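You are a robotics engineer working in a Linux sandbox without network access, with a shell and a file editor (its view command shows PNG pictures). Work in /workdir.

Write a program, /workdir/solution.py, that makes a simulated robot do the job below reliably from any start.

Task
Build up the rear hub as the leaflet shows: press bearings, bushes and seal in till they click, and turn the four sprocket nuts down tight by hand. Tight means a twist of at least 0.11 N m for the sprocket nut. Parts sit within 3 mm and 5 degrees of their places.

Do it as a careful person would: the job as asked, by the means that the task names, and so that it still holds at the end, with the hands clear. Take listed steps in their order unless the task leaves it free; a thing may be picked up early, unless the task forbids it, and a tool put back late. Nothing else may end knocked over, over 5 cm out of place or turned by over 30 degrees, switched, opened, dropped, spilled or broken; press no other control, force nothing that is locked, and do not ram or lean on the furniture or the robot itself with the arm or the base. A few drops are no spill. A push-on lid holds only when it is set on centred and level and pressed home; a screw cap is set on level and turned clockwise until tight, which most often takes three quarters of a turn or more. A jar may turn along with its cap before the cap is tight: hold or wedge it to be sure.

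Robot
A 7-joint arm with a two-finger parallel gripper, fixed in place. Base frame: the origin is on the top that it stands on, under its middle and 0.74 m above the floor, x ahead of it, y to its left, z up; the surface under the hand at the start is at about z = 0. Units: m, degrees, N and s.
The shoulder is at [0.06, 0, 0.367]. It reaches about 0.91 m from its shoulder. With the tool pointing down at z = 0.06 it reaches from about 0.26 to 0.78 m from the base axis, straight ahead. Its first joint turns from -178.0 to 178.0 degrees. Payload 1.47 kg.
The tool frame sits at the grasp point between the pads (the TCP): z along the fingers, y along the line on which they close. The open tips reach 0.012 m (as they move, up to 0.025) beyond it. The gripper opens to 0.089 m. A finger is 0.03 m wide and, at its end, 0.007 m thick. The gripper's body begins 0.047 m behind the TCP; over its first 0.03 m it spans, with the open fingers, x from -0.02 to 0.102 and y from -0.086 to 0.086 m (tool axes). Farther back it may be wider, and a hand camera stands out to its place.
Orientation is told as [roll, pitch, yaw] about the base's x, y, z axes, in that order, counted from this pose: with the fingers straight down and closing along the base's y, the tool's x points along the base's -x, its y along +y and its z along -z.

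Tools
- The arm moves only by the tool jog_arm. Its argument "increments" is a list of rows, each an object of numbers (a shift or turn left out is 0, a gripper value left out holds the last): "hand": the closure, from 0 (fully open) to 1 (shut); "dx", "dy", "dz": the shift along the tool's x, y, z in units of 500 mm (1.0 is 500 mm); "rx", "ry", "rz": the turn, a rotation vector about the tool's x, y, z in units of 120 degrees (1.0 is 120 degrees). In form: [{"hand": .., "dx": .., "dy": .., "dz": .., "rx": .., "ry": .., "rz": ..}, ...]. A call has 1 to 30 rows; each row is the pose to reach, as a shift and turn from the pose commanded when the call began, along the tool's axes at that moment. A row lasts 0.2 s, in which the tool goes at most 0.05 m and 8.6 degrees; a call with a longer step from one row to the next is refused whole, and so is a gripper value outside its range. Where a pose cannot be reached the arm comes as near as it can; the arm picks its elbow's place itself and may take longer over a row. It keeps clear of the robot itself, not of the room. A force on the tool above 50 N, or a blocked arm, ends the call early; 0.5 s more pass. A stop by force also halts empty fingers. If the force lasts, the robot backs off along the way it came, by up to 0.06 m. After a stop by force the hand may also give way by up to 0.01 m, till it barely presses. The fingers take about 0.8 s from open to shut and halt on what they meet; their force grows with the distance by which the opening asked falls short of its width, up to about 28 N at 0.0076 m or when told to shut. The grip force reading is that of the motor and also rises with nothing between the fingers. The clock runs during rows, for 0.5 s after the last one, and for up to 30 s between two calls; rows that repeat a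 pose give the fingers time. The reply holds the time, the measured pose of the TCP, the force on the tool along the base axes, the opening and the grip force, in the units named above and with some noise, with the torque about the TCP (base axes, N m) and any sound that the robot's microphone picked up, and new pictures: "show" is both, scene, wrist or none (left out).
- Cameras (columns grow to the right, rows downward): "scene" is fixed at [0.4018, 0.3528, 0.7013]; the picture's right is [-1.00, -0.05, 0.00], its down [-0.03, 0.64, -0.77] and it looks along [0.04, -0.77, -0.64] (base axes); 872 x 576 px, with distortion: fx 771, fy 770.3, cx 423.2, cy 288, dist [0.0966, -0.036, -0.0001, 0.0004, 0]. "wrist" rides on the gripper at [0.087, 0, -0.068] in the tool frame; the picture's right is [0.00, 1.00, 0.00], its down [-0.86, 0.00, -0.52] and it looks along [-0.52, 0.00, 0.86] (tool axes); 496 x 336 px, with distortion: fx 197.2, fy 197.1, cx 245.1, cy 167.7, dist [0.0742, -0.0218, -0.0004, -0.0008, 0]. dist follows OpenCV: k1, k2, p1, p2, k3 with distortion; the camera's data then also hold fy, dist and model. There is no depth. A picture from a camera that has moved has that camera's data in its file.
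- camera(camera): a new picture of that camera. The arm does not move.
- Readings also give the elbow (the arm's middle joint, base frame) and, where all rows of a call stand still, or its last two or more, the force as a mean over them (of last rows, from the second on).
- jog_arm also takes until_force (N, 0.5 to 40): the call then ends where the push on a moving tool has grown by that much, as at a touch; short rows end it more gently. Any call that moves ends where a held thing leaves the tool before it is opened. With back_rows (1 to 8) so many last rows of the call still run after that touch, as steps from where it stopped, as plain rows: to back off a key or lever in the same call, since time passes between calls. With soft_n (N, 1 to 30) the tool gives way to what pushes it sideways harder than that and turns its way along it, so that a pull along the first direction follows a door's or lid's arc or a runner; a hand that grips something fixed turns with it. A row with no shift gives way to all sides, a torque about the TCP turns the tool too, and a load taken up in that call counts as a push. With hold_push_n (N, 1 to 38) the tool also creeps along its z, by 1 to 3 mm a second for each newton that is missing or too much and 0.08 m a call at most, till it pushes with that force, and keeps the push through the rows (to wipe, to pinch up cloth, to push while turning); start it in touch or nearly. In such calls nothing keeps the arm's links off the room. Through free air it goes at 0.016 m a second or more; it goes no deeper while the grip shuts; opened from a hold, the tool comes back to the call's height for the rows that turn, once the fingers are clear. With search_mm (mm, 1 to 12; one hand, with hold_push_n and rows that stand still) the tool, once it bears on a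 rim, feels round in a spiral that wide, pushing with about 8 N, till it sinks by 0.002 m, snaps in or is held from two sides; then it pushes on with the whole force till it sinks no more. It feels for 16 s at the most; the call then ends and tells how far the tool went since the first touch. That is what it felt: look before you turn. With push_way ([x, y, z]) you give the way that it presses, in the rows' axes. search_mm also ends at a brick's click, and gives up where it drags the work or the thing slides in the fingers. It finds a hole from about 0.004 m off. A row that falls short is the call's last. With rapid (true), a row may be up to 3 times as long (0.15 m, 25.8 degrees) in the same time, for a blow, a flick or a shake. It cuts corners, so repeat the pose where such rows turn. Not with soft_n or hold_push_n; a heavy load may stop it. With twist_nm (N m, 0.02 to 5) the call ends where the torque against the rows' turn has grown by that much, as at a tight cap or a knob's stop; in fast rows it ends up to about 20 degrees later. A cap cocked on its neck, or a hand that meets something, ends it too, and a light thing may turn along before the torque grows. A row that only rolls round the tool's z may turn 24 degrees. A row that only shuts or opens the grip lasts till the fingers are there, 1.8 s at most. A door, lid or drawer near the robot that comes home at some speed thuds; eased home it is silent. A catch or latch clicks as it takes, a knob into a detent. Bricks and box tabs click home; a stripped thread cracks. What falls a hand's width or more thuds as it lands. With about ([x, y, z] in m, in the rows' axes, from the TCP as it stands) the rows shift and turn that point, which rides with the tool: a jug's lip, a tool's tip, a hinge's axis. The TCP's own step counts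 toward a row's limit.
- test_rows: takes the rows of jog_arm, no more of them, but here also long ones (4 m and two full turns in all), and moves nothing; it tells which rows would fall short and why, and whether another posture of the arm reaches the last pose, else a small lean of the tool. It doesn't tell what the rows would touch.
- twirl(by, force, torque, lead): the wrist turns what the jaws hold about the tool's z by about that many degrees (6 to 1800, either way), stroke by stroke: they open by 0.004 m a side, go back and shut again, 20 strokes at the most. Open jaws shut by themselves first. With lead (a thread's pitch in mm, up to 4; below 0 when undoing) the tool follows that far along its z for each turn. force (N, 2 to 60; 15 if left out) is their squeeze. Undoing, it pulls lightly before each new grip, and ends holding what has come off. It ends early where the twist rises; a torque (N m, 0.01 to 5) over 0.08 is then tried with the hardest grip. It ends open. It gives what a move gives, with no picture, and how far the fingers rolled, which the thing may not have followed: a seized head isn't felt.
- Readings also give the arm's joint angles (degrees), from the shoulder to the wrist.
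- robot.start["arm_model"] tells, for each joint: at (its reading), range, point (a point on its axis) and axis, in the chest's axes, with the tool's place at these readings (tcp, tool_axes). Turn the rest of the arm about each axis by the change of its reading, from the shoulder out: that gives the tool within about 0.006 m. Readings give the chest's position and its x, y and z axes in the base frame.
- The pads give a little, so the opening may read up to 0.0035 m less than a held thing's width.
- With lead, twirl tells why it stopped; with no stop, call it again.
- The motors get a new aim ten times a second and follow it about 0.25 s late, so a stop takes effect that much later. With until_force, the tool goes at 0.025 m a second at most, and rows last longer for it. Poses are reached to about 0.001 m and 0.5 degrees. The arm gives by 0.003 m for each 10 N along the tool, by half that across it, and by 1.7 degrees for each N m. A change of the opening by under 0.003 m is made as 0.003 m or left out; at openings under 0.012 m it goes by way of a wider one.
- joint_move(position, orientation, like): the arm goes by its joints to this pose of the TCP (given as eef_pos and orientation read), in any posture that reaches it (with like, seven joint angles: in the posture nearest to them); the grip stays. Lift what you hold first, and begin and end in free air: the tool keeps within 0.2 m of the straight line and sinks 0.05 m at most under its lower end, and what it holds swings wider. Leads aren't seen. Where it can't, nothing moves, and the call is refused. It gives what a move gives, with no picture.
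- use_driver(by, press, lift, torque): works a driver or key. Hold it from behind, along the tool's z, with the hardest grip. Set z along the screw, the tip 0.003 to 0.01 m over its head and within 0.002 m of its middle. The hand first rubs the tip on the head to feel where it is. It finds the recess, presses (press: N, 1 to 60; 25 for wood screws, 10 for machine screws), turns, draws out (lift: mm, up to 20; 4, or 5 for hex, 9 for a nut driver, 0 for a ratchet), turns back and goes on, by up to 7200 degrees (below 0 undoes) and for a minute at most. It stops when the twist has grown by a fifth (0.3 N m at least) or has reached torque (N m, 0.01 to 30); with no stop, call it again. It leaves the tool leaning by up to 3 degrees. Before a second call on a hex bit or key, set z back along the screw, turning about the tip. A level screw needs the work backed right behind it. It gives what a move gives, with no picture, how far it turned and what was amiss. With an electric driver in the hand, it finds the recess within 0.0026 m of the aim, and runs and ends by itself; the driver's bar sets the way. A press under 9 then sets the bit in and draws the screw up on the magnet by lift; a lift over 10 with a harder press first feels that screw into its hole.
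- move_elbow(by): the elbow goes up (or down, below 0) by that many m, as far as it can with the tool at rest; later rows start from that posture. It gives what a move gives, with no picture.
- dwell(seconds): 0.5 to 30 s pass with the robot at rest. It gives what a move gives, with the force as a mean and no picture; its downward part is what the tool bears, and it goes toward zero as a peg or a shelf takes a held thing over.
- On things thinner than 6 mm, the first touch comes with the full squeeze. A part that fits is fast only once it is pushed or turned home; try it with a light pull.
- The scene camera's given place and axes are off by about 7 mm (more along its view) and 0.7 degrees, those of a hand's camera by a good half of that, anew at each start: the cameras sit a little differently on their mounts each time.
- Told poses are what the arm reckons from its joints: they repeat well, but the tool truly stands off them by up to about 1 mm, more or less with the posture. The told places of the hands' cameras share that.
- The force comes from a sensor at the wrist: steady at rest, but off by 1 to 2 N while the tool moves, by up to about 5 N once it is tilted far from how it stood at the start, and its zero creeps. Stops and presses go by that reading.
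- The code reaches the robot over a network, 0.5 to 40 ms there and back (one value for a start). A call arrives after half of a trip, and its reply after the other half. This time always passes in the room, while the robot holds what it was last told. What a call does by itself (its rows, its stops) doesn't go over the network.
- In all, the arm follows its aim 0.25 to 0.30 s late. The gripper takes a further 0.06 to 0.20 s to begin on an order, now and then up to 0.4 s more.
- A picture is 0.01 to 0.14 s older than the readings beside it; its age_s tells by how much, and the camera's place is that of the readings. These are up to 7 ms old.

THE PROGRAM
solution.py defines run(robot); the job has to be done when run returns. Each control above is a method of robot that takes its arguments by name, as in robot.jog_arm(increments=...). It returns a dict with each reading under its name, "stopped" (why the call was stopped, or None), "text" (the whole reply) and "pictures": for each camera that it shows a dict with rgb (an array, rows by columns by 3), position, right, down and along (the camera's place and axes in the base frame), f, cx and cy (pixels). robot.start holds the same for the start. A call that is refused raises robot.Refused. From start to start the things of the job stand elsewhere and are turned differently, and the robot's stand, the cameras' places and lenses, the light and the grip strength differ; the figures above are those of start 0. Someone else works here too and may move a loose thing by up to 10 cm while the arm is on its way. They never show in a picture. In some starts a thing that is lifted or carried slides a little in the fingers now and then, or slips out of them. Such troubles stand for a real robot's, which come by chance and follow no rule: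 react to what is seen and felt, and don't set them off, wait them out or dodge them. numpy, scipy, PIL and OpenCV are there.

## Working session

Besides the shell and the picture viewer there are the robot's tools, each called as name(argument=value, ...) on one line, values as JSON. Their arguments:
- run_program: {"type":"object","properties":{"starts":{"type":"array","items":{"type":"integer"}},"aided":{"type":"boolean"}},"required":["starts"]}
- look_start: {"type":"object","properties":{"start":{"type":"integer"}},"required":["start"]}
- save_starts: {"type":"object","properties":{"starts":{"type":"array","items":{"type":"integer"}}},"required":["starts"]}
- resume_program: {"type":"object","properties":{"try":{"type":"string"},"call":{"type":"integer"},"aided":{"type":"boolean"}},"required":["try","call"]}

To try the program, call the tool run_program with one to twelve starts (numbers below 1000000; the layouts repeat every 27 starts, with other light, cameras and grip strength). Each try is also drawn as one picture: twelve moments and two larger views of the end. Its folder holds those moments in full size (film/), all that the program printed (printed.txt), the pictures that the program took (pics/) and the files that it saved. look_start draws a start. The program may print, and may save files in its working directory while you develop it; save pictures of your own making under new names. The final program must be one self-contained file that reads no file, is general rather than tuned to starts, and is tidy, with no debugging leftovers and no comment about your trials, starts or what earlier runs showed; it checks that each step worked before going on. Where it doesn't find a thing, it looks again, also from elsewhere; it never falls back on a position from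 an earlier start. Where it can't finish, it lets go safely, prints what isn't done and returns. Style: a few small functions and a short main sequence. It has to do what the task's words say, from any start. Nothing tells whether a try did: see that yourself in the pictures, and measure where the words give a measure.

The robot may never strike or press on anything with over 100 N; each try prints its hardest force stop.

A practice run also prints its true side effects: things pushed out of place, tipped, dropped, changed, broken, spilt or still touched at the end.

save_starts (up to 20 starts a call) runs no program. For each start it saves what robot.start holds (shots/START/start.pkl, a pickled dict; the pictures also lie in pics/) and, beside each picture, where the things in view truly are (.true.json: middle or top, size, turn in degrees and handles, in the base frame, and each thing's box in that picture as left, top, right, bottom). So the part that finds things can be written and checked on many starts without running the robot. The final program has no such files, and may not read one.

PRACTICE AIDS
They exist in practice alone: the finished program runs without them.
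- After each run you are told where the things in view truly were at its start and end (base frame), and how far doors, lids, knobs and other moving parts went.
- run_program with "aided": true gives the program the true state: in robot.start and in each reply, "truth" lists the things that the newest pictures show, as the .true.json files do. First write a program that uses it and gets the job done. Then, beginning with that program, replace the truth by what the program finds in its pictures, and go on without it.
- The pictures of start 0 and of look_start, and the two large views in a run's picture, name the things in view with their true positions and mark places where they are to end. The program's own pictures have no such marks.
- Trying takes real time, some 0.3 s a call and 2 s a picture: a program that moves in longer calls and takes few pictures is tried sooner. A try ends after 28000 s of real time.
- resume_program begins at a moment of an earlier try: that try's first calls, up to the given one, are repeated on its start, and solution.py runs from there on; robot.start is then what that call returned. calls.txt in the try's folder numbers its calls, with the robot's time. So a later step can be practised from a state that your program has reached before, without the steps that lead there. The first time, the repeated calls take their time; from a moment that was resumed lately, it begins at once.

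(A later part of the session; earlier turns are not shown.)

run_program(starts=[59,61,57,75,64,68,70,69,74,79,80,76], aided=true)

```text
start 59: the program ran to its end; ended at 235 s after 142 calls; force stops 0; side effects: none; picture: runs/031_start59/film.png
truly, at the start (base frame, m): rear hub middle [0.546, 0.102, 0.056], turned -2.0 degrees; dark spacer tube middle [0.479, -0.044, 0.043], turned 175.0 degrees; sprocket carrier middle [0.767, 0.121, 0.043], turned -2.0 degrees; short axle collar middle [0.59, -0.044, 0.03], turned 126.0 degrees; gold chain sprocket middle [0.331, 0.108, 0.035], turned -2.0 degrees; orange wheel bearing middle [0.668, -0.002, 0.024], turned -2.0 degrees; rubber drive bush middle [0.636, -0.069, 0.028], turned -2.0 degrees; rubber drive bush middle [0.712, -0.096, 0.028], turned 147.0 degrees; rubber drive bush middle [0.756, -0.072, 0.028], turned -2.0 degrees; rubber drive bush middle [0.884, -0.106, 0.012], turned -90.0 degrees; blue carrier bearing middle [0.743, -0.004, 0.025], turned -2.0 degrees; brown dust seal middle [0.872, 0.04, 0.017], turned -95.0 degrees; sprocket nut middle [0.289, -0.092, 0.024], turned -170.0 degrees; sprocket nut middle [0.338, -0.042, 0.024], turned 12.0 degrees; sprocket nut middle [0.364, -0.089, 0.024], turned -113.0 degrees; sprocket nut middle [0.494, -0.104, 0.024], turned -140.0 degrees
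truly, at the end (base frame, m): rear hub middle [0.546, 0.102, 0.056], turned -2.0 degrees; dark spacer tube middle [0.361, -0.009, 0.029], turned -158.0 degrees; sprocket carrier middle [0.767, 0.121, 0.043], turned -2.0 degrees; short axle collar middle [0.59, -0.044, 0.03], turned 126.0 degrees; gold chain sprocket middle [0.331, 0.108, 0.035], turned -2.0 degrees; orange wheel bearing middle [0.589, 0.069, 0.099], turned 15.0 degrees; rubber drive bush middle [0.546, 0.102, 0.089], turned 75.0 degrees; rubber drive bush middle [0.561, 0.082, 0.105], turned -108.0 degrees; rubber drive bush middle [0.548, 0.144, 0.087], turned -52.0 degrees; rubber drive bush middle [0.884, -0.106, 0.012], turned -90.0 degrees; blue carrier bearing middle [0.743, -0.004, 0.025], turned -2.0 degrees; brown dust seal middle [0.872, 0.04, 0.017], turned -95.0 degrees; sprocket nut middle [0.289, -0.092, 0.024], turned -170.0 degrees; sprocket nut middle [0.332, -0.044, 0.024], turned 20.0 degrees; sprocket nut middle [0.364, -0.089, 0.024], turned -113.0 degrees; sprocket nut middle [0.494, -0.104, 0.024], turned -140.0 degrees

start 61: the program ran to its end; ended at 203 s after 134 calls; force stops 0; side effects: none; picture: runs/031_start61/film.png
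truly, at the start (base frame, m): rear hub middle [0.412, -0.351, 0.056], turned -53.0 degrees; dark spacer tube middle [0.083, -0.366, 0.043], turned 156.0 degrees; sprocket carrier middle [0.531, -0.487, 0.043], turned -45.0 degrees; short axle collar middle [0.126, -0.331, 0.03], turned 83.0 degrees; gold chain sprocket middle [0.206, -0.197, 0.035], turned -45.0 degrees; orange wheel bearing middle [0.375, -0.508, 0.024], turned -45.0 degrees; rubber drive bush middle [0.277, -0.53, 0.028], turned -4.0 degrees; rubber drive bush middle [0.341, -0.607, 0.028], turned -66.0 degrees; rubber drive bush middle [0.391, -0.62, 0.028], turned -45.0 degrees; rubber drive bush middle [0.411, -0.698, 0.028], turned 127.0 degrees; blue carrier bearing middle [0.429, -0.561, 0.025], turned -45.0 degrees; brown dust seal middle [0.484, -0.617, 0.022], turned -45.0 degrees; sprocket nut middle [0.049, -0.269, 0.024], turned -45.0 degrees; sprocket nut middle [0.089, -0.31, 0.024], turned -45.0 degrees; sprocket nut middle [0.1, -0.408, 0.006], turned -82.0 degrees; sprocket nut middle [0.19, -0.467, 0.024], turned 68.0 degrees
truly, at the end (base frame, m): rear hub middle [0.412, -0.351, 0.056], turned -53.0 degrees; dark spacer tube middle [0.449, -0.315, 0.098], turned 170.0 degrees; sprocket carrier middle [0.531, -0.487, 0.043], turned -45.0 degrees; short axle collar middle [0.126, -0.331, 0.03], turned 83.0 degrees; gold chain sprocket middle [0.206, -0.197, 0.035], turned -45.0 degrees; orange wheel bearing middle [0.406, -0.31, 0.099], turned -31.0 degrees; rubber drive bush middle [0.374, -0.353, 0.103], turned 24.0 degrees; rubber drive bush middle [0.412, -0.373, 0.103], turned -43.0 degrees; rubber drive bush middle [0.406, -0.325, 0.115], turned -29.0 degrees;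 rubber drive bush middle [0.411, -0.698, 0.028], turned 127.0 degrees; blue carrier bearing middle [0.429, -0.561, 0.025], turned -45.0 degrees; brown dust seal middle [0.484, -0.617, 0.022], turned -45.0 degrees; sprocket nut middle [0.049, -0.269, 0.024], turned -45.0 degrees; sprocket nut middle [0.089, -0.31, 0.024], turned -45.0 degrees; sprocket nut middle [0.1, -0.408, 0.006], turned -82.0 degrees; sprocket nut middle [0.19, -0.467, 0.024], turned 68.0 degrees

start 57: the program ran to its end; ended at 71 s after 42 calls; force stops 0; side effects: none; picture: runs/031_start57/film.png
truly, at the start (base frame, m): rear hub middle [0.565, -0.098, 0.056], turned 179.0 degrees; dark spacer tube middle [0.555, 0.054, 0.043], turned 172.0 degrees; sprocket carrier middle [0.344, -0.119, 0.043], turned 179.0 degrees; short axle collar middle [0.676, 0.138, 0.014], turned 175.0 degrees; gold chain sprocket middle [0.78, -0.102, 0.035], turned 179.0 degrees; orange wheel bearing middle [0.442, 0.004, 0.024], turned 179.0 degrees; rubber drive bush middle [0.523, 0.111, 0.028], turned -165.0 degrees; rubber drive bush middle [0.466, 0.132, 0.012], turned -2.0 degrees; rubber drive bush middle [0.353, 0.074, 0.028], turned 179.0 degrees; rubber drive bush middle [0.249, 0.074, 0.028], turned 48.0 degrees; blue carrier bearing middle [0.367, 0.006, 0.025], turned 179.0 degrees; brown dust seal middle [0.289, 0.007, 0.022], turned 179.0 degrees; sprocket nut middle [0.812, 0.098, 0.024], turned -15.0 degrees; sprocket nut middle [0.76, 0.114, 0.009], turned 1.0 degrees; sprocket nut middle [0.722, 0.041, 0.024], turned 29.0 degrees; sprocket nut middle [0.621, 0.046, 0.024], turned -84.0 degrees
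truly, at the end (base frame, m): rear hub middle [0.565, -0.098, 0.056], turned 179.0 degrees; dark spacer tube middle [0.555, 0.054, 0.043], turned 172.0 degrees; sprocket carrier middle [0.446, -0.107, 0.062], turned 179.0 degrees; short axle collar middle [0.676, 0.138, 0.014], turned 175.0 degrees; gold chain sprocket middle [0.78, -0.102, 0.035], turned 179.0 degrees; orange wheel bearing middle [0.442, 0.004, 0.024], turned 179.0 degrees; rubber drive bush middle [0.523, 0.111, 0.028], turned -165.0 degrees; rubber drive bush middle [0.466, 0.132, 0.012], turned -2.0 degrees; rubber drive bush middle [0.353, 0.074, 0.028], turned 179.0 degrees; rubber drive bush middle [0.249, 0.074, 0.028], turned 48.0 degrees; blue carrier bearing middle [0.367, 0.006, 0.025], turned 179.0 degrees; brown dust seal middle [0.289, 0.007, 0.022], turned 179.0 degrees; sprocket nut middle [0.812, 0.098, 0.024], turned -15.0 degrees; sprocket nut middle [0.76, 0.114, 0.009], turned 1.0 degrees; sprocket nut middle [0.722, 0.041, 0.024], turned 29.0 degrees; sprocket nut middle [0.621, 0.046, 0.024], turned -84.0 degrees

start 75: the program ran to its end; ended at 72 s after 42 calls; force stops 0; side effects: none; picture: runs/031_start75/film.png
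truly, at the start (base frame, m): rear hub middle [0.525, -0.147, 0.056], turned -95.0 degrees; dark spacer tube middle [0.423, 0.023, 0.043], turned -62.0 degrees; sprocket carrier middle [0.332, -0.127, 0.043], turned 179.0 degrees; short axle collar middle [0.704, 0.031, 0.03], turned 104.0 degrees; gold chain sprocket middle [0.768, -0.113, 0.035], turned 179.0 degrees; orange wheel bearing middle [0.47, -0.02, 0.024], turned -180.0 degrees; rubber drive bush middle [0.471, 0.048, 0.028], turned 37.0 degrees; rubber drive bush middle [0.406, 0.1, 0.028], turned 27.0 degrees; rubber drive bush middle [0.354, 0.076, 0.028], turned -145.0 degrees; rubber drive bush middle [0.251, 0.077, 0.028], turned -123.0 degrees; blue carrier bearing middle [0.356, -0.003, 0.025], turned 179.0 degrees; brown dust seal middle [0.243, -0.01, 0.022], turned -86.0 degrees; sprocket nut middle [0.832, 0.047, 0.024], turned 179.0 degrees; sprocket nut middle [0.778, 0.067, 0.024], turned -77.0 degrees; sprocket nut middle [0.693, 0.105, 0.009], turned -2.0 degrees; sprocket nut middle [0.631, 0.076, 0.024], turned -79.0 degrees
truly, at the end (base frame, m): rear hub middle [0.525, -0.147, 0.056], turned -95.0 degrees; dark spacer tube middle [0.423, 0.023, 0.043], turned -62.0 degrees; sprocket carrier middle [0.407, -0.134, 0.062], turned 180.0 degrees; short axle collar middle [0.704, 0.031, 0.03], turned 104.0 degrees; gold chain sprocket middle [0.768, -0.113, 0.035], turned 179.0 degrees; orange wheel bearing middle [0.47, -0.02, 0.024], turned -180.0 degrees; rubber drive bush middle [0.471, 0.048, 0.028], turned 37.0 degrees; rubber drive bush middle [0.406, 0.1, 0.028], turned 27.0 degrees; rubber drive bush middle [0.354, 0.076, 0.028], turned -145.0 degrees; rubber drive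 bush middle [0.251, 0.077, 0.028], turned -123.0 degrees; blue carrier bearing middle [0.356, -0.003, 0.025], turned 179.0 degrees; brown dust seal middle [0.243, -0.01, 0.022], turned -86.0 degrees; sprocket nut middle [0.832, 0.047, 0.024], turned 179.0 degrees; sprocket nut middle [0.778, 0.067, 0.024], turned -77.0 degrees; sprocket nut middle [0.693, 0.105, 0.009], turned -2.0 degrees; sprocket nut middle [0.631, 0.076, 0.024], turned -79.0 degrees

start 64: the program ran to its end; ended at 68 s after 41 calls; force stops 0; side effects: none; picture: runs/031_start64/film.png
truly, at the start (base frame, m): rear hub middle [0.407, -0.208, 0.056], turned 63.0 degrees; dark spacer tube middle [0.359, -0.359, 0.043], turned -122.0 degrees; sprocket carrier middle [0.564, -0.383, 0.043], turned -45.0 degrees; short axle collar middle [0.429, -0.518, 0.03], turned 54.0 degrees; gold chain sprocket middle [0.238, -0.094, 0.035], turned -45.0 degrees; orange wheel bearing middle [0.408, -0.405, 0.024], turned -45.0 degrees; rubber drive bush middle [0.338, -0.395, 0.028], turned -125.0 degrees; rubber drive bush middle [0.36, -0.545, 0.012], turned -44.0 degrees; rubber drive bush middle [0.402, -0.551, 0.028], turned -136.0 degrees; rubber drive bush middle [0.534, -0.599, 0.01], turned -145.0 degrees; blue carrier bearing middle [0.461, -0.458, 0.025], turned -45.0 degrees; brown dust seal middle [0.516, -0.513, 0.022], turned -45.0 degrees; sprocket nut middle [0.076, -0.21, 0.024], turned -76.0 degrees; sprocket nut middle [0.14, -0.205, 0.024], turned 145.0 degrees; sprocket nut middle [0.191, -0.251, 0.024], turned -160.0 degrees; sprocket nut middle [0.202, -0.397, 0.006], turned 178.0 degrees
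truly, at the end (base frame, m): rear hub middle [0.407, -0.208, 0.056], turned 63.0 degrees; dark spacer tube middle [0.359, -0.359, 0.043], turned -122.0 degrees; sprocket carrier middle [0.511, -0.324, 0.043], turned -45.0 degrees; short axle collar middle [0.429, -0.518, 0.03], turned 54.0 degrees; gold chain sprocket middle [0.238, -0.094, 0.035], turned -45.0 degrees; orange wheel bearing middle [0.408, -0.405, 0.024], turned -45.0 degrees; rubber drive bush middle [0.338, -0.395, 0.028], turned -125.0 degrees; rubber drive bush middle [0.36, -0.545, 0.012], turned -44.0 degrees; rubber drive bush middle [0.402, -0.551, 0.028], turned -136.0 degrees; rubber drive bush middle [0.534, -0.599, 0.01], turned -145.0 degrees; blue carrier bearing middle [0.461, -0.458, 0.025], turned -45.0 degrees; brown dust seal middle [0.516, -0.513, 0.022], turned -45.0 degrees; sprocket nut middle [0.076, -0.21, 0.024], turned -76.0 degrees; sprocket nut middle [0.14, -0.205, 0.024], turned 145.0 degrees; sprocket nut middle [0.191, -0.251, 0.024], turned -160.0 degrees; sprocket nut middle [0.202, -0.397, 0.006], turned 178.0 degrees

start 68: the program ran to its end; ended at 171 s after 95 calls; force stops 0; side effects: none; picture: runs/031_start68/film.png
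truly, at the start (base frame, m): rear hub middle [0.527, 0.051, 0.056], turned 21.0 degrees; dark spacer tube middle [0.394, -0.145, 0.043], turned -34.0 degrees; sprocket carrier middle [0.77, 0.031, 0.043], turned 0.0 degrees; short axle collar middle [0.59, -0.222, 0.014], turned 0.0 degrees; gold chain sprocket middle [0.335, 0.006, 0.035], turned 0.0 degrees; orange wheel bearing middle [0.686, -0.109, 0.024], turned 60.0 degrees; rubber drive bush middle [0.566, -0.142, 0.028], turned 21.0 degrees; rubber drive bush middle [0.676, -0.217, 0.01], turned -126.0 degrees; rubber drive bush middle [0.765, -0.162, 0.028], turned 0.0 degrees; rubber drive bush middle [0.856, -0.156, 0.028], turned -105.0 degrees; blue carrier bearing middle [0.75, -0.094, 0.025], turned 0.0 degrees; brown dust seal middle [0.828, -0.094, 0.022], turned 0.0 degrees; sprocket nut middle [0.275, -0.156, 0.024], turned 0.0 degrees; sprocket nut middle [0.332, -0.156, 0.024], turned 0.0 degrees; sprocket nut middle [0.376, -0.197, 0.024], turned 100.0 degrees; sprocket nut middle [0.507, -0.182, 0.024], turned 144.0 degrees
truly, at the end (base frame, m): rear hub middle [0.527, 0.051, 0.056], turned 21.0 degrees; dark spacer tube middle [0.394, -0.145, 0.043], turned -34.0 degrees; sprocket carrier middle [0.526, 0.051, 0.102], turned 21.0 degrees; short axle collar middle [0.59, -0.222, 0.014], turned 0.0 degrees; gold chain sprocket middle [0.335, 0.006, 0.035], turned 0.0 degrees; orange wheel bearing middle [0.686, -0.109, 0.024], turned 60.0 degrees; rubber drive bush middle [0.566, -0.142, 0.028], turned 21.0 degrees; rubber drive bush middle [0.676, -0.217, 0.01], turned -126.0 degrees; rubber drive bush middle [0.765, -0.162, 0.028], turned 0.0 degrees; rubber drive bush middle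 [0.856, -0.156, 0.028], turned -105.0 degrees; blue carrier bearing middle [0.547, 0.012, 0.12], turned 13.0 degrees; brown dust seal middle [0.507, 0.077, 0.118], turned 11.0 degrees; sprocket nut middle [0.275, -0.156, 0.024], turned 0.0 degrees; sprocket nut middle [0.332, -0.156, 0.024], turned 0.0 degrees; sprocket nut middle [0.376, -0.197, 0.024], turned 100.0 degrees; sprocket nut middle [0.507, -0.182, 0.024], turned 144.0 degrees

start 70: the program ran to its end; ended at 207 s after 152 calls; force stops 0; side effects: none; picture: runs/031_start70/film.png
truly, at the start (base frame, m): rear hub middle [0.515, -0.261, 0.056], turned -138.0 degrees; dark spacer tube middle [0.222, -0.301, 0.043], turned -92.0 degrees; sprocket carrier middle [0.63, -0.378, 0.043], turned -44.0 degrees; short axle collar middle [0.33, -0.328, 0.03], turned 143.0 degrees; gold chain sprocket middle [0.299, -0.095, 0.035], turned -44.0 degrees; orange wheel bearing middle [0.475, -0.402, 0.024], turned -44.0 degrees; rubber drive bush middle [0.406, -0.431, 0.028], turned -44.0 degrees; rubber drive bush middle [0.412, -0.493, 0.028], turned 38.0 degrees; rubber drive bush middle [0.493, -0.514, 0.028], turned -44.0 degrees; rubber drive bush middle [0.54, -0.628, 0.012], turned -163.0 degrees; blue carrier bearing middle [0.529, -0.454, 0.025], turned -44.0 degrees; brown dust seal middle [0.602, -0.497, 0.022], turned -148.0 degrees; sprocket nut middle [0.188, -0.153, 0.024], turned 47.0 degrees; sprocket nut middle [0.185, -0.256, 0.024], turned -138.0 degrees; sprocket nut middle [0.225, -0.239, 0.024], turned 128.0 degrees; sprocket nut middle [0.278, -0.348, 0.024], turned -158.0 degrees
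truly, at the end (base frame, m): rear hub middle [0.515, -0.261, 0.056], turned -138.0 degrees; dark spacer tube middle [0.222, -0.301, 0.043], turned -92.0 degrees; sprocket carrier middle [0.512, -0.264, 0.102], turned -48.0 degrees; short axle collar middle [0.33, -0.328, 0.03], turned 143.0 degrees; gold chain sprocket middle [0.299, -0.095, 0.035], turned -44.0 degrees; orange wheel bearing middle [0.475, -0.402, 0.024], turned -44.0 degrees; rubber drive bush middle [0.406, -0.431, 0.028], turned -44.0 degrees; rubber drive bush middle [0.412, -0.493, 0.028], turned 38.0 degrees; rubber drive bush middle [0.493, -0.514, 0.028], turned -44.0 degrees; rubber drive bush middle [0.54, -0.628, 0.012], turned -163.0 degrees; blue carrier bearing middle [0.529, -0.454, 0.025], turned -44.0 degrees; brown dust seal middle [0.441, -0.416, 0.029], turned -150.0 degrees; sprocket nut middle [0.188, -0.153, 0.024], turned 47.0 degrees; sprocket nut middle [0.185, -0.256, 0.024], turned -138.0 degrees; sprocket nut middle [0.225, -0.239, 0.024], turned 128.0 degrees; sprocket nut middle [0.278, -0.348, 0.024], turned -158.0 degrees

start 69: the program ran to its end; ended at 101 s after 61 calls; force stops 0; side effects: none; picture: runs/031_start69/film.png
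truly, at the start (base frame, m): rear hub middle [0.444, -0.301, 0.056], turned -51.0 degrees; dark spacer tube middle [0.345, -0.563, 0.025], turned -40.0 degrees; sprocket carrier middle [0.574, -0.44, 0.043], turned -45.0 degrees; short axle collar middle [0.107, -0.32, 0.012], turned -48.0 degrees; gold chain sprocket middle [0.251, -0.148, 0.035], turned -45.0 degrees; orange wheel bearing middle [0.385, -0.425, 0.024], turned -156.0 degrees; rubber drive bush middle [0.324, -0.478, 0.028], turned -16.0 degrees; rubber drive bush middle [0.391, -0.529, 0.028], turned -45.0 degrees; rubber drive bush middle [0.416, -0.577, 0.028], turned -138.0 degrees; rubber drive bush middle [0.513, -0.674, 0.01], turned 150.0 degrees; blue carrier bearing middle [0.451, -0.508, 0.025], turned 105.0 degrees; brown dust seal middle [0.589, -0.606, 0.004], turned -107.0 degrees; sprocket nut middle [0.094, -0.218, 0.024], turned -45.0 degrees; sprocket nut middle [0.134, -0.259, 0.024], turned -45.0 degrees; sprocket nut middle [0.174, -0.3, 0.024], turned -45.0 degrees; sprocket nut middle [0.186, -0.341, 0.024], turned 42.0 degrees
truly, at the end (base frame, m): rear hub middle [0.445, -0.301, 0.056], turned -51.0 degrees; dark spacer tube middle [0.345, -0.563, 0.025], turned -40.0 degrees; sprocket carrier middle [0.445, -0.301, 0.102], turned -52.0 degrees; short axle collar middle [0.107, -0.32, 0.012], turned -48.0 degrees; gold chain sprocket middle [0.369, -0.193, 0.053], turned -24.0 degrees; orange wheel bearing middle [0.385, -0.425, 0.024], turned -156.0 degrees; rubber drive bush middle [0.324, -0.478, 0.028], turned -16.0 degrees; rubber drive bush middle [0.391, -0.529, 0.028], turned -45.0 degrees; rubber drive bush middle [0.416, -0.577, 0.028], turned -138.0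 degrees; rubber drive bush middle [0.513, -0.674, 0.01], turned 150.0 degrees; blue carrier bearing middle [0.451, -0.508, 0.025], turned 105.0 degrees; brown dust seal middle [0.589, -0.606, 0.004], turned -107.0 degrees; sprocket nut middle [0.094, -0.218, 0.024], turned -45.0 degrees; sprocket nut middle [0.134, -0.259, 0.024], turned -45.0 degrees; sprocket nut middle [0.174, -0.3, 0.024], turned -45.0 degrees; sprocket nut middle [0.186, -0.341, 0.024], turned 42.0 degrees

start 74: the program crashed; ended at 81 s after 47 calls; force stops 0; side effects: none; picture: runs/031_start74/film.png
truly, at the start (base frame, m): rear hub middle [0.483, 0.087, 0.056], turned -86.0 degrees; dark spacer tube middle [0.567, -0.027, 0.043], turned -20.0 degrees; sprocket carrier middle [0.72, 0.081, 0.043], turned 0.0 degrees; short axle collar middle [0.668, -0.179, 0.014], turned 2.0 degrees; gold chain sprocket middle [0.285, 0.056, 0.035], turned 0.0 degrees; orange wheel bearing middle [0.625, -0.044, 0.024], turned 0.0 degrees; rubber drive bush middle [0.515, -0.139, 0.028], turned 75.0 degrees; rubber drive bush middle [0.568, -0.088, 0.028], turned 32.0 degrees; rubber drive bush middle [0.715, -0.112, 0.028], turned 0.0 degrees; rubber drive bush middle [0.759, -0.193, 0.01], turned 178.0 degrees; blue carrier bearing middle [0.7, -0.044, 0.025], turned 0.0 degrees; brown dust seal middle [0.796, -0.024, 0.022], turned -167.0 degrees; sprocket nut middle [0.225, -0.106, 0.024], turned 0.0 degrees; sprocket nut middle [0.339, -0.11, 0.024], turned -33.0 degrees; sprocket nut middle [0.365, -0.163, 0.009], turned -176.0 degrees; sprocket nut middle [0.377, -0.105, 0.024], turned 94.0 degrees
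truly, at the end (base frame, m): rear hub middle [0.483, 0.087, 0.056], turned -86.0 degrees; dark spacer tube middle [0.567, -0.027, 0.043], turned -20.0 degrees; sprocket carrier middle [0.483, 0.087, 0.102], turned 3.0 degrees; short axle collar middle [0.668, -0.179, 0.014], turned 2.0 degrees; gold chain sprocket middle [0.286, 0.056, 0.035], turned 0.0 degrees; orange wheel bearing middle [0.625, -0.044, 0.024], turned 0.0 degrees; rubber drive bush middle [0.515, -0.139, 0.028], turned 75.0 degrees; rubber drive bush middle [0.568, -0.088, 0.028], turned 32.0 degrees; rubber drive bush middle [0.715, -0.112, 0.028], turned 0.0 degrees; rubber drive bush middle [0.759, -0.193, 0.01], turned 178.0 degrees; blue carrier bearing middle [0.7, -0.044, 0.025], turned 0.0 degrees; brown dust seal middle [0.796, -0.024, 0.022], turned -167.0 degrees; sprocket nut middle [0.225, -0.106, 0.024], turned 0.0 degrees; sprocket nut middle [0.339, -0.11, 0.024], turned -33.0 degrees; sprocket nut middle [0.365, -0.163, 0.009], turned -176.0 degrees; sprocket nut middle [0.377, -0.105, 0.024], turned 94.0 degrees
Traceback (most recent call last):
  File "solution.py", line 1684, in run
    if TRIAL: return TRIAL(fitter)  # DEBUG
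                     ~~~~~^^^^^^^^
  File "solution.py", line 1730, in TRIAL
    mount_carrier(); drop_piece(bench.sprocket,sprocket_grasps,0.135)
                     ~~~~~~~~~~^^^^^^^^^^^^^^^^^^^^^^^^^^^^^^^^^^^^^^
  File "solution.py", line 1717, in drop_piece
    hand.fetch_piece(piece,grasps); share=rng.uniform(0.3,1.0); log('share',share)
    ~~~~~~~~~~~~~~~~^^^^^^^^^^^^^^
  File "solution.py", line 1392, in fetch_piece
    self.lift(piece, np.concatenate([drum_points(d) for d in piece.drums()]) + 0.006 * Z)
    ~~~~~~~~~^^^^^^^^^^^^^^^^^^^^^^^^^^^^^^^^^^^^^^^^^^^^^^^^^^^^^^^^^^^^^^^^^^^^^^^^^^^^
  File "solution.py", line 1322, in lift
    self.arm.lift(0.04)
    ~~~~~~~~~~~~~^^^^^^
  File "solution.py", line 973, in lift
    self.move(self.raised(start.shifted(slide), start.p[2] + height) or start.shifted(slide + height * Z), step=0.012)
    ~~~~~~~~~^^^^^^^^^^^^^^^^^^^^^^^^^^^^^^^^^^^^^^^^^^^^^^^^^^^^^^^^^^^^^^^^^^^^^^^^^^^^^^^^^^^^^^^^^^^^^^^^^^^^^^^^^
  File "solution.py", line 931, in move
    self.check_load()
    ~~~~~~~~~~~~~~~^^
  File "solution.py", line 957, in check_load
    raise Lost('the part slipped out of the fingers')
<run_path>.Lost: the part slipped out of the fingers

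start 79: the program ran to its end; ended at 102 s after 64 calls; force stops 0; side effects: none; picture: runs/031_start79/film.png
truly, at the start (base frame, m): rear hub middle [0.292, 0.4, 0.056], turned 47.0 degrees; dark spacer tube middle [0.477, 0.314, 0.043], turned -147.0 degrees; sprocket carrier middle [0.425, 0.577, 0.043], turned 47.0 degrees; short axle collar middle [0.437, 0.227, 0.012], turned 3.0 degrees; gold chain sprocket middle [0.144, 0.244, 0.035], turned 47.0 degrees; orange wheel bearing middle [0.45, 0.422, 0.024], turned 47.0 degrees; rubber drive bush middle [0.436, 0.364, 0.028], turned 95.0 degrees; rubber drive bush middle [0.524, 0.373, 0.028], turned -118.0 degrees; rubber drive bush middle [0.593, 0.393, 0.01], turned 52.0 degrees; rubber drive bush middle [0.67, 0.538, 0.01], turned -135.0 degrees; blue carrier bearing middle [0.502, 0.476, 0.025], turned 47.0 degrees; brown dust seal middle [0.557, 0.559, 0.022], turned -135.0 degrees; sprocket nut middle [0.221, 0.089, 0.024], turned 47.0 degrees; sprocket nut middle [0.29, 0.135, 0.024], turned -9.0 degrees; sprocket nut middle [0.329, 0.166, 0.024], turned -164.0 degrees; sprocket nut middle [0.37, 0.206, 0.024], turned -56.0 degrees
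truly, at the end (base frame, m): rear hub middle [0.292, 0.4, 0.056], turned 47.0 degrees; dark spacer tube middle [0.477, 0.314, 0.043], turned -147.0 degrees; sprocket carrier middle [0.292, 0.399, 0.102], turned 47.0 degrees; short axle collar middle [0.437, 0.227, 0.012], turned 3.0 degrees; gold chain sprocket middle [0.182, 0.294, 0.032], turned 39.0 degrees; orange wheel bearing middle [0.45, 0.422, 0.024], turned 47.0 degrees; rubber drive bush middle [0.436, 0.364, 0.028], turned 95.0 degrees; rubber drive bush middle [0.524, 0.373, 0.028], turned -118.0 degrees; rubber drive bush middle [0.593, 0.393, 0.01], turned 52.0 degrees; rubber drive bush middle [0.67, 0.538, 0.01], turned -135.0 degrees; blue carrier bearing middle [0.502, 0.476, 0.025], turned 47.0 degrees; brown dust seal middle [0.557, 0.559, 0.022], turned -135.0 degrees; sprocket nut middle [0.221, 0.089, 0.024], turned 47.0 degrees; sprocket nut middle [0.29, 0.135, 0.024], turned -9.0 degrees; sprocket nut middle [0.329, 0.166, 0.024], turned -164.0 degrees; sprocket nut middle [0.37, 0.206, 0.024], turned -56.0 degrees

start 80: the program ran to its end; ended at 278 s after 171 calls; force stops 0; side effects: none; picture: runs/031_start80/film.png
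truly, at the start (base frame, m): rear hub middle [0.593, 0.036, 0.056], turned -176.0 degrees; dark spacer tube middle [0.442, -0.147, 0.043], turned 107.0 degrees; sprocket carrier middle [0.762, 0.035, 0.043], turned 0.0 degrees; short axle collar middle [0.387, -0.163, 0.03], turned -81.0 degrees; gold chain sprocket middle [0.327, 0.011, 0.035], turned 0.0 degrees; orange wheel bearing middle [0.635, -0.087, 0.024], turned 148.0 degrees; rubber drive bush middle [0.623, -0.196, 0.028], turned -88.0 degrees; rubber drive bush middle [0.696, -0.157, 0.028], turned 0.0 degrees; rubber drive bush middle [0.756, -0.19, 0.028], turned -127.0 degrees; rubber drive bush middle [0.858, -0.186, 0.028], turned 22.0 degrees; blue carrier bearing middle [0.741, -0.09, 0.025], turned 0.0 degrees; brown dust seal middle [0.842, -0.09, 0.022], turned -51.0 degrees; sprocket nut middle [0.266, -0.151, 0.024], turned 0.0 degrees; sprocket nut middle [0.339, -0.227, 0.006], turned 146.0 degrees; sprocket nut middle [0.398, -0.209, 0.006], turned -119.0 degrees; sprocket nut middle [0.446, -0.213, 0.006], turned -147.0 degrees
truly, at the end (base frame, m): rear hub middle [0.593, 0.036, 0.056], turned -176.0 degrees; dark spacer tube middle [0.442, -0.147, 0.043], turned 107.0 degrees; sprocket carrier middle [0.595, 0.036, 0.102], turned 4.0 degrees; short axle collar middle [0.54, -0.068, 0.032], turned -25.0 degrees; gold chain sprocket middle [0.595, 0.035, 0.11], turned -86.0 degrees; orange wheel bearing middle [0.635, -0.087, 0.024], turned 148.0 degrees; rubber drive bush middle [0.623, -0.196, 0.028], turned -88.0 degrees; rubber drive bush middle [0.696, -0.157, 0.028], turned 0.0 degrees; rubber drive bush middle [0.756, -0.19, 0.028], turned -127.0 degrees; rubber drive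 bush middle [0.858, -0.186, 0.028], turned 22.0 degrees; blue carrier bearing middle [0.741, -0.09, 0.025], turned 0.0 degrees; brown dust seal middle [0.842, -0.09, 0.022], turned -51.0 degrees; sprocket nut middle [0.605, 0.077, 0.119], turned 124.0 degrees; sprocket nut middle [0.339, -0.227, 0.006], turned 146.0 degrees; sprocket nut middle [0.641, 0.059, 0.119], turned -34.0 degrees; sprocket nut middle [0.622, 0.01, 0.122], turned -104.0 degrees

start 76: the program ran to its end; ended at 266 s after 190 calls; force stops 0; side effects: none; picture: runs/031_start76/film.png
truly, at the start (base frame, m): rear hub middle [0.429, -0.233, 0.056], turned -57.0 degrees; dark spacer tube middle [0.305, -0.374, 0.043], turned -46.0 degrees; sprocket carrier middle [0.612, -0.393, 0.043], turned -44.0 degrees; short axle collar middle [0.189, -0.301, 0.03], turned 162.0 degrees; gold chain sprocket middle [0.283, -0.107, 0.035], turned -44.0 degrees; orange wheel bearing middle [0.456, -0.417, 0.024], turned -44.0 degrees; rubber drive bush middle [0.394, -0.392, 0.028], turned 102.0 degrees; rubber drive bush middle [0.375, -0.51, 0.01], turned 38.0 degrees; rubber drive bush middle [0.374, -0.568, 0.012], turned -88.0 degrees; rubber drive bush middle [0.506, -0.569, 0.028], turned -168.0 degrees; blue carrier bearing middle [0.51, -0.469, 0.025], turned -44.0 degrees; brown dust seal middle [0.624, -0.559, 0.004], turned 176.0 degrees; sprocket nut middle [0.127, -0.181, 0.024], turned -44.0 degrees; sprocket nut middle [0.171, -0.233, 0.024], turned 108.0 degrees; sprocket nut middle [0.209, -0.261, 0.024], turned -44.0 degrees; sprocket nut middle [0.249, -0.301, 0.024], turned -44.0 degrees
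truly, at the end (base frame, m): rear hub middle [0.429, -0.233, 0.056], turned -57.0 degrees; dark spacer tube middle [0.305, -0.374, 0.043], turned -46.0 degrees; sprocket carrier middle [0.43, -0.233, 0.102], turned -56.0 degrees; short axle collar middle [0.432, -0.235, 0.106], turned -160.0 degrees; gold chain sprocket middle [0.431, -0.234, 0.11], turned -146.0 degrees; orange wheel bearing middle [0.456, -0.417, 0.024], turned -44.0 degrees; rubber drive bush middle [0.394, -0.392, 0.028], turned 102.0 degrees; rubber drive bush middle [0.375, -0.51, 0.01], turned 38.0 degrees; rubber drive bush middle [0.374, -0.568, 0.012], turned -88.0 degrees; rubber drive bush middle [0.506, -0.569, 0.028], turned -168.0 degrees; blue carrier bearing middle [0.51, -0.469, 0.025], turned -44.0 degrees; brown dust seal middle [0.624, -0.559, 0.004], turned 176.0 degrees; sprocket nut middle [0.127, -0.181, 0.024], turned -44.0 degrees; sprocket nut middle [0.471, -0.258, 0.119], turned 130.0 degrees; sprocket nut middle [0.434, -0.274, 0.119], turned -3.0 degrees; hub parts board middle [0.402, -0.293, 0.016], turned -44.0 degrees
```

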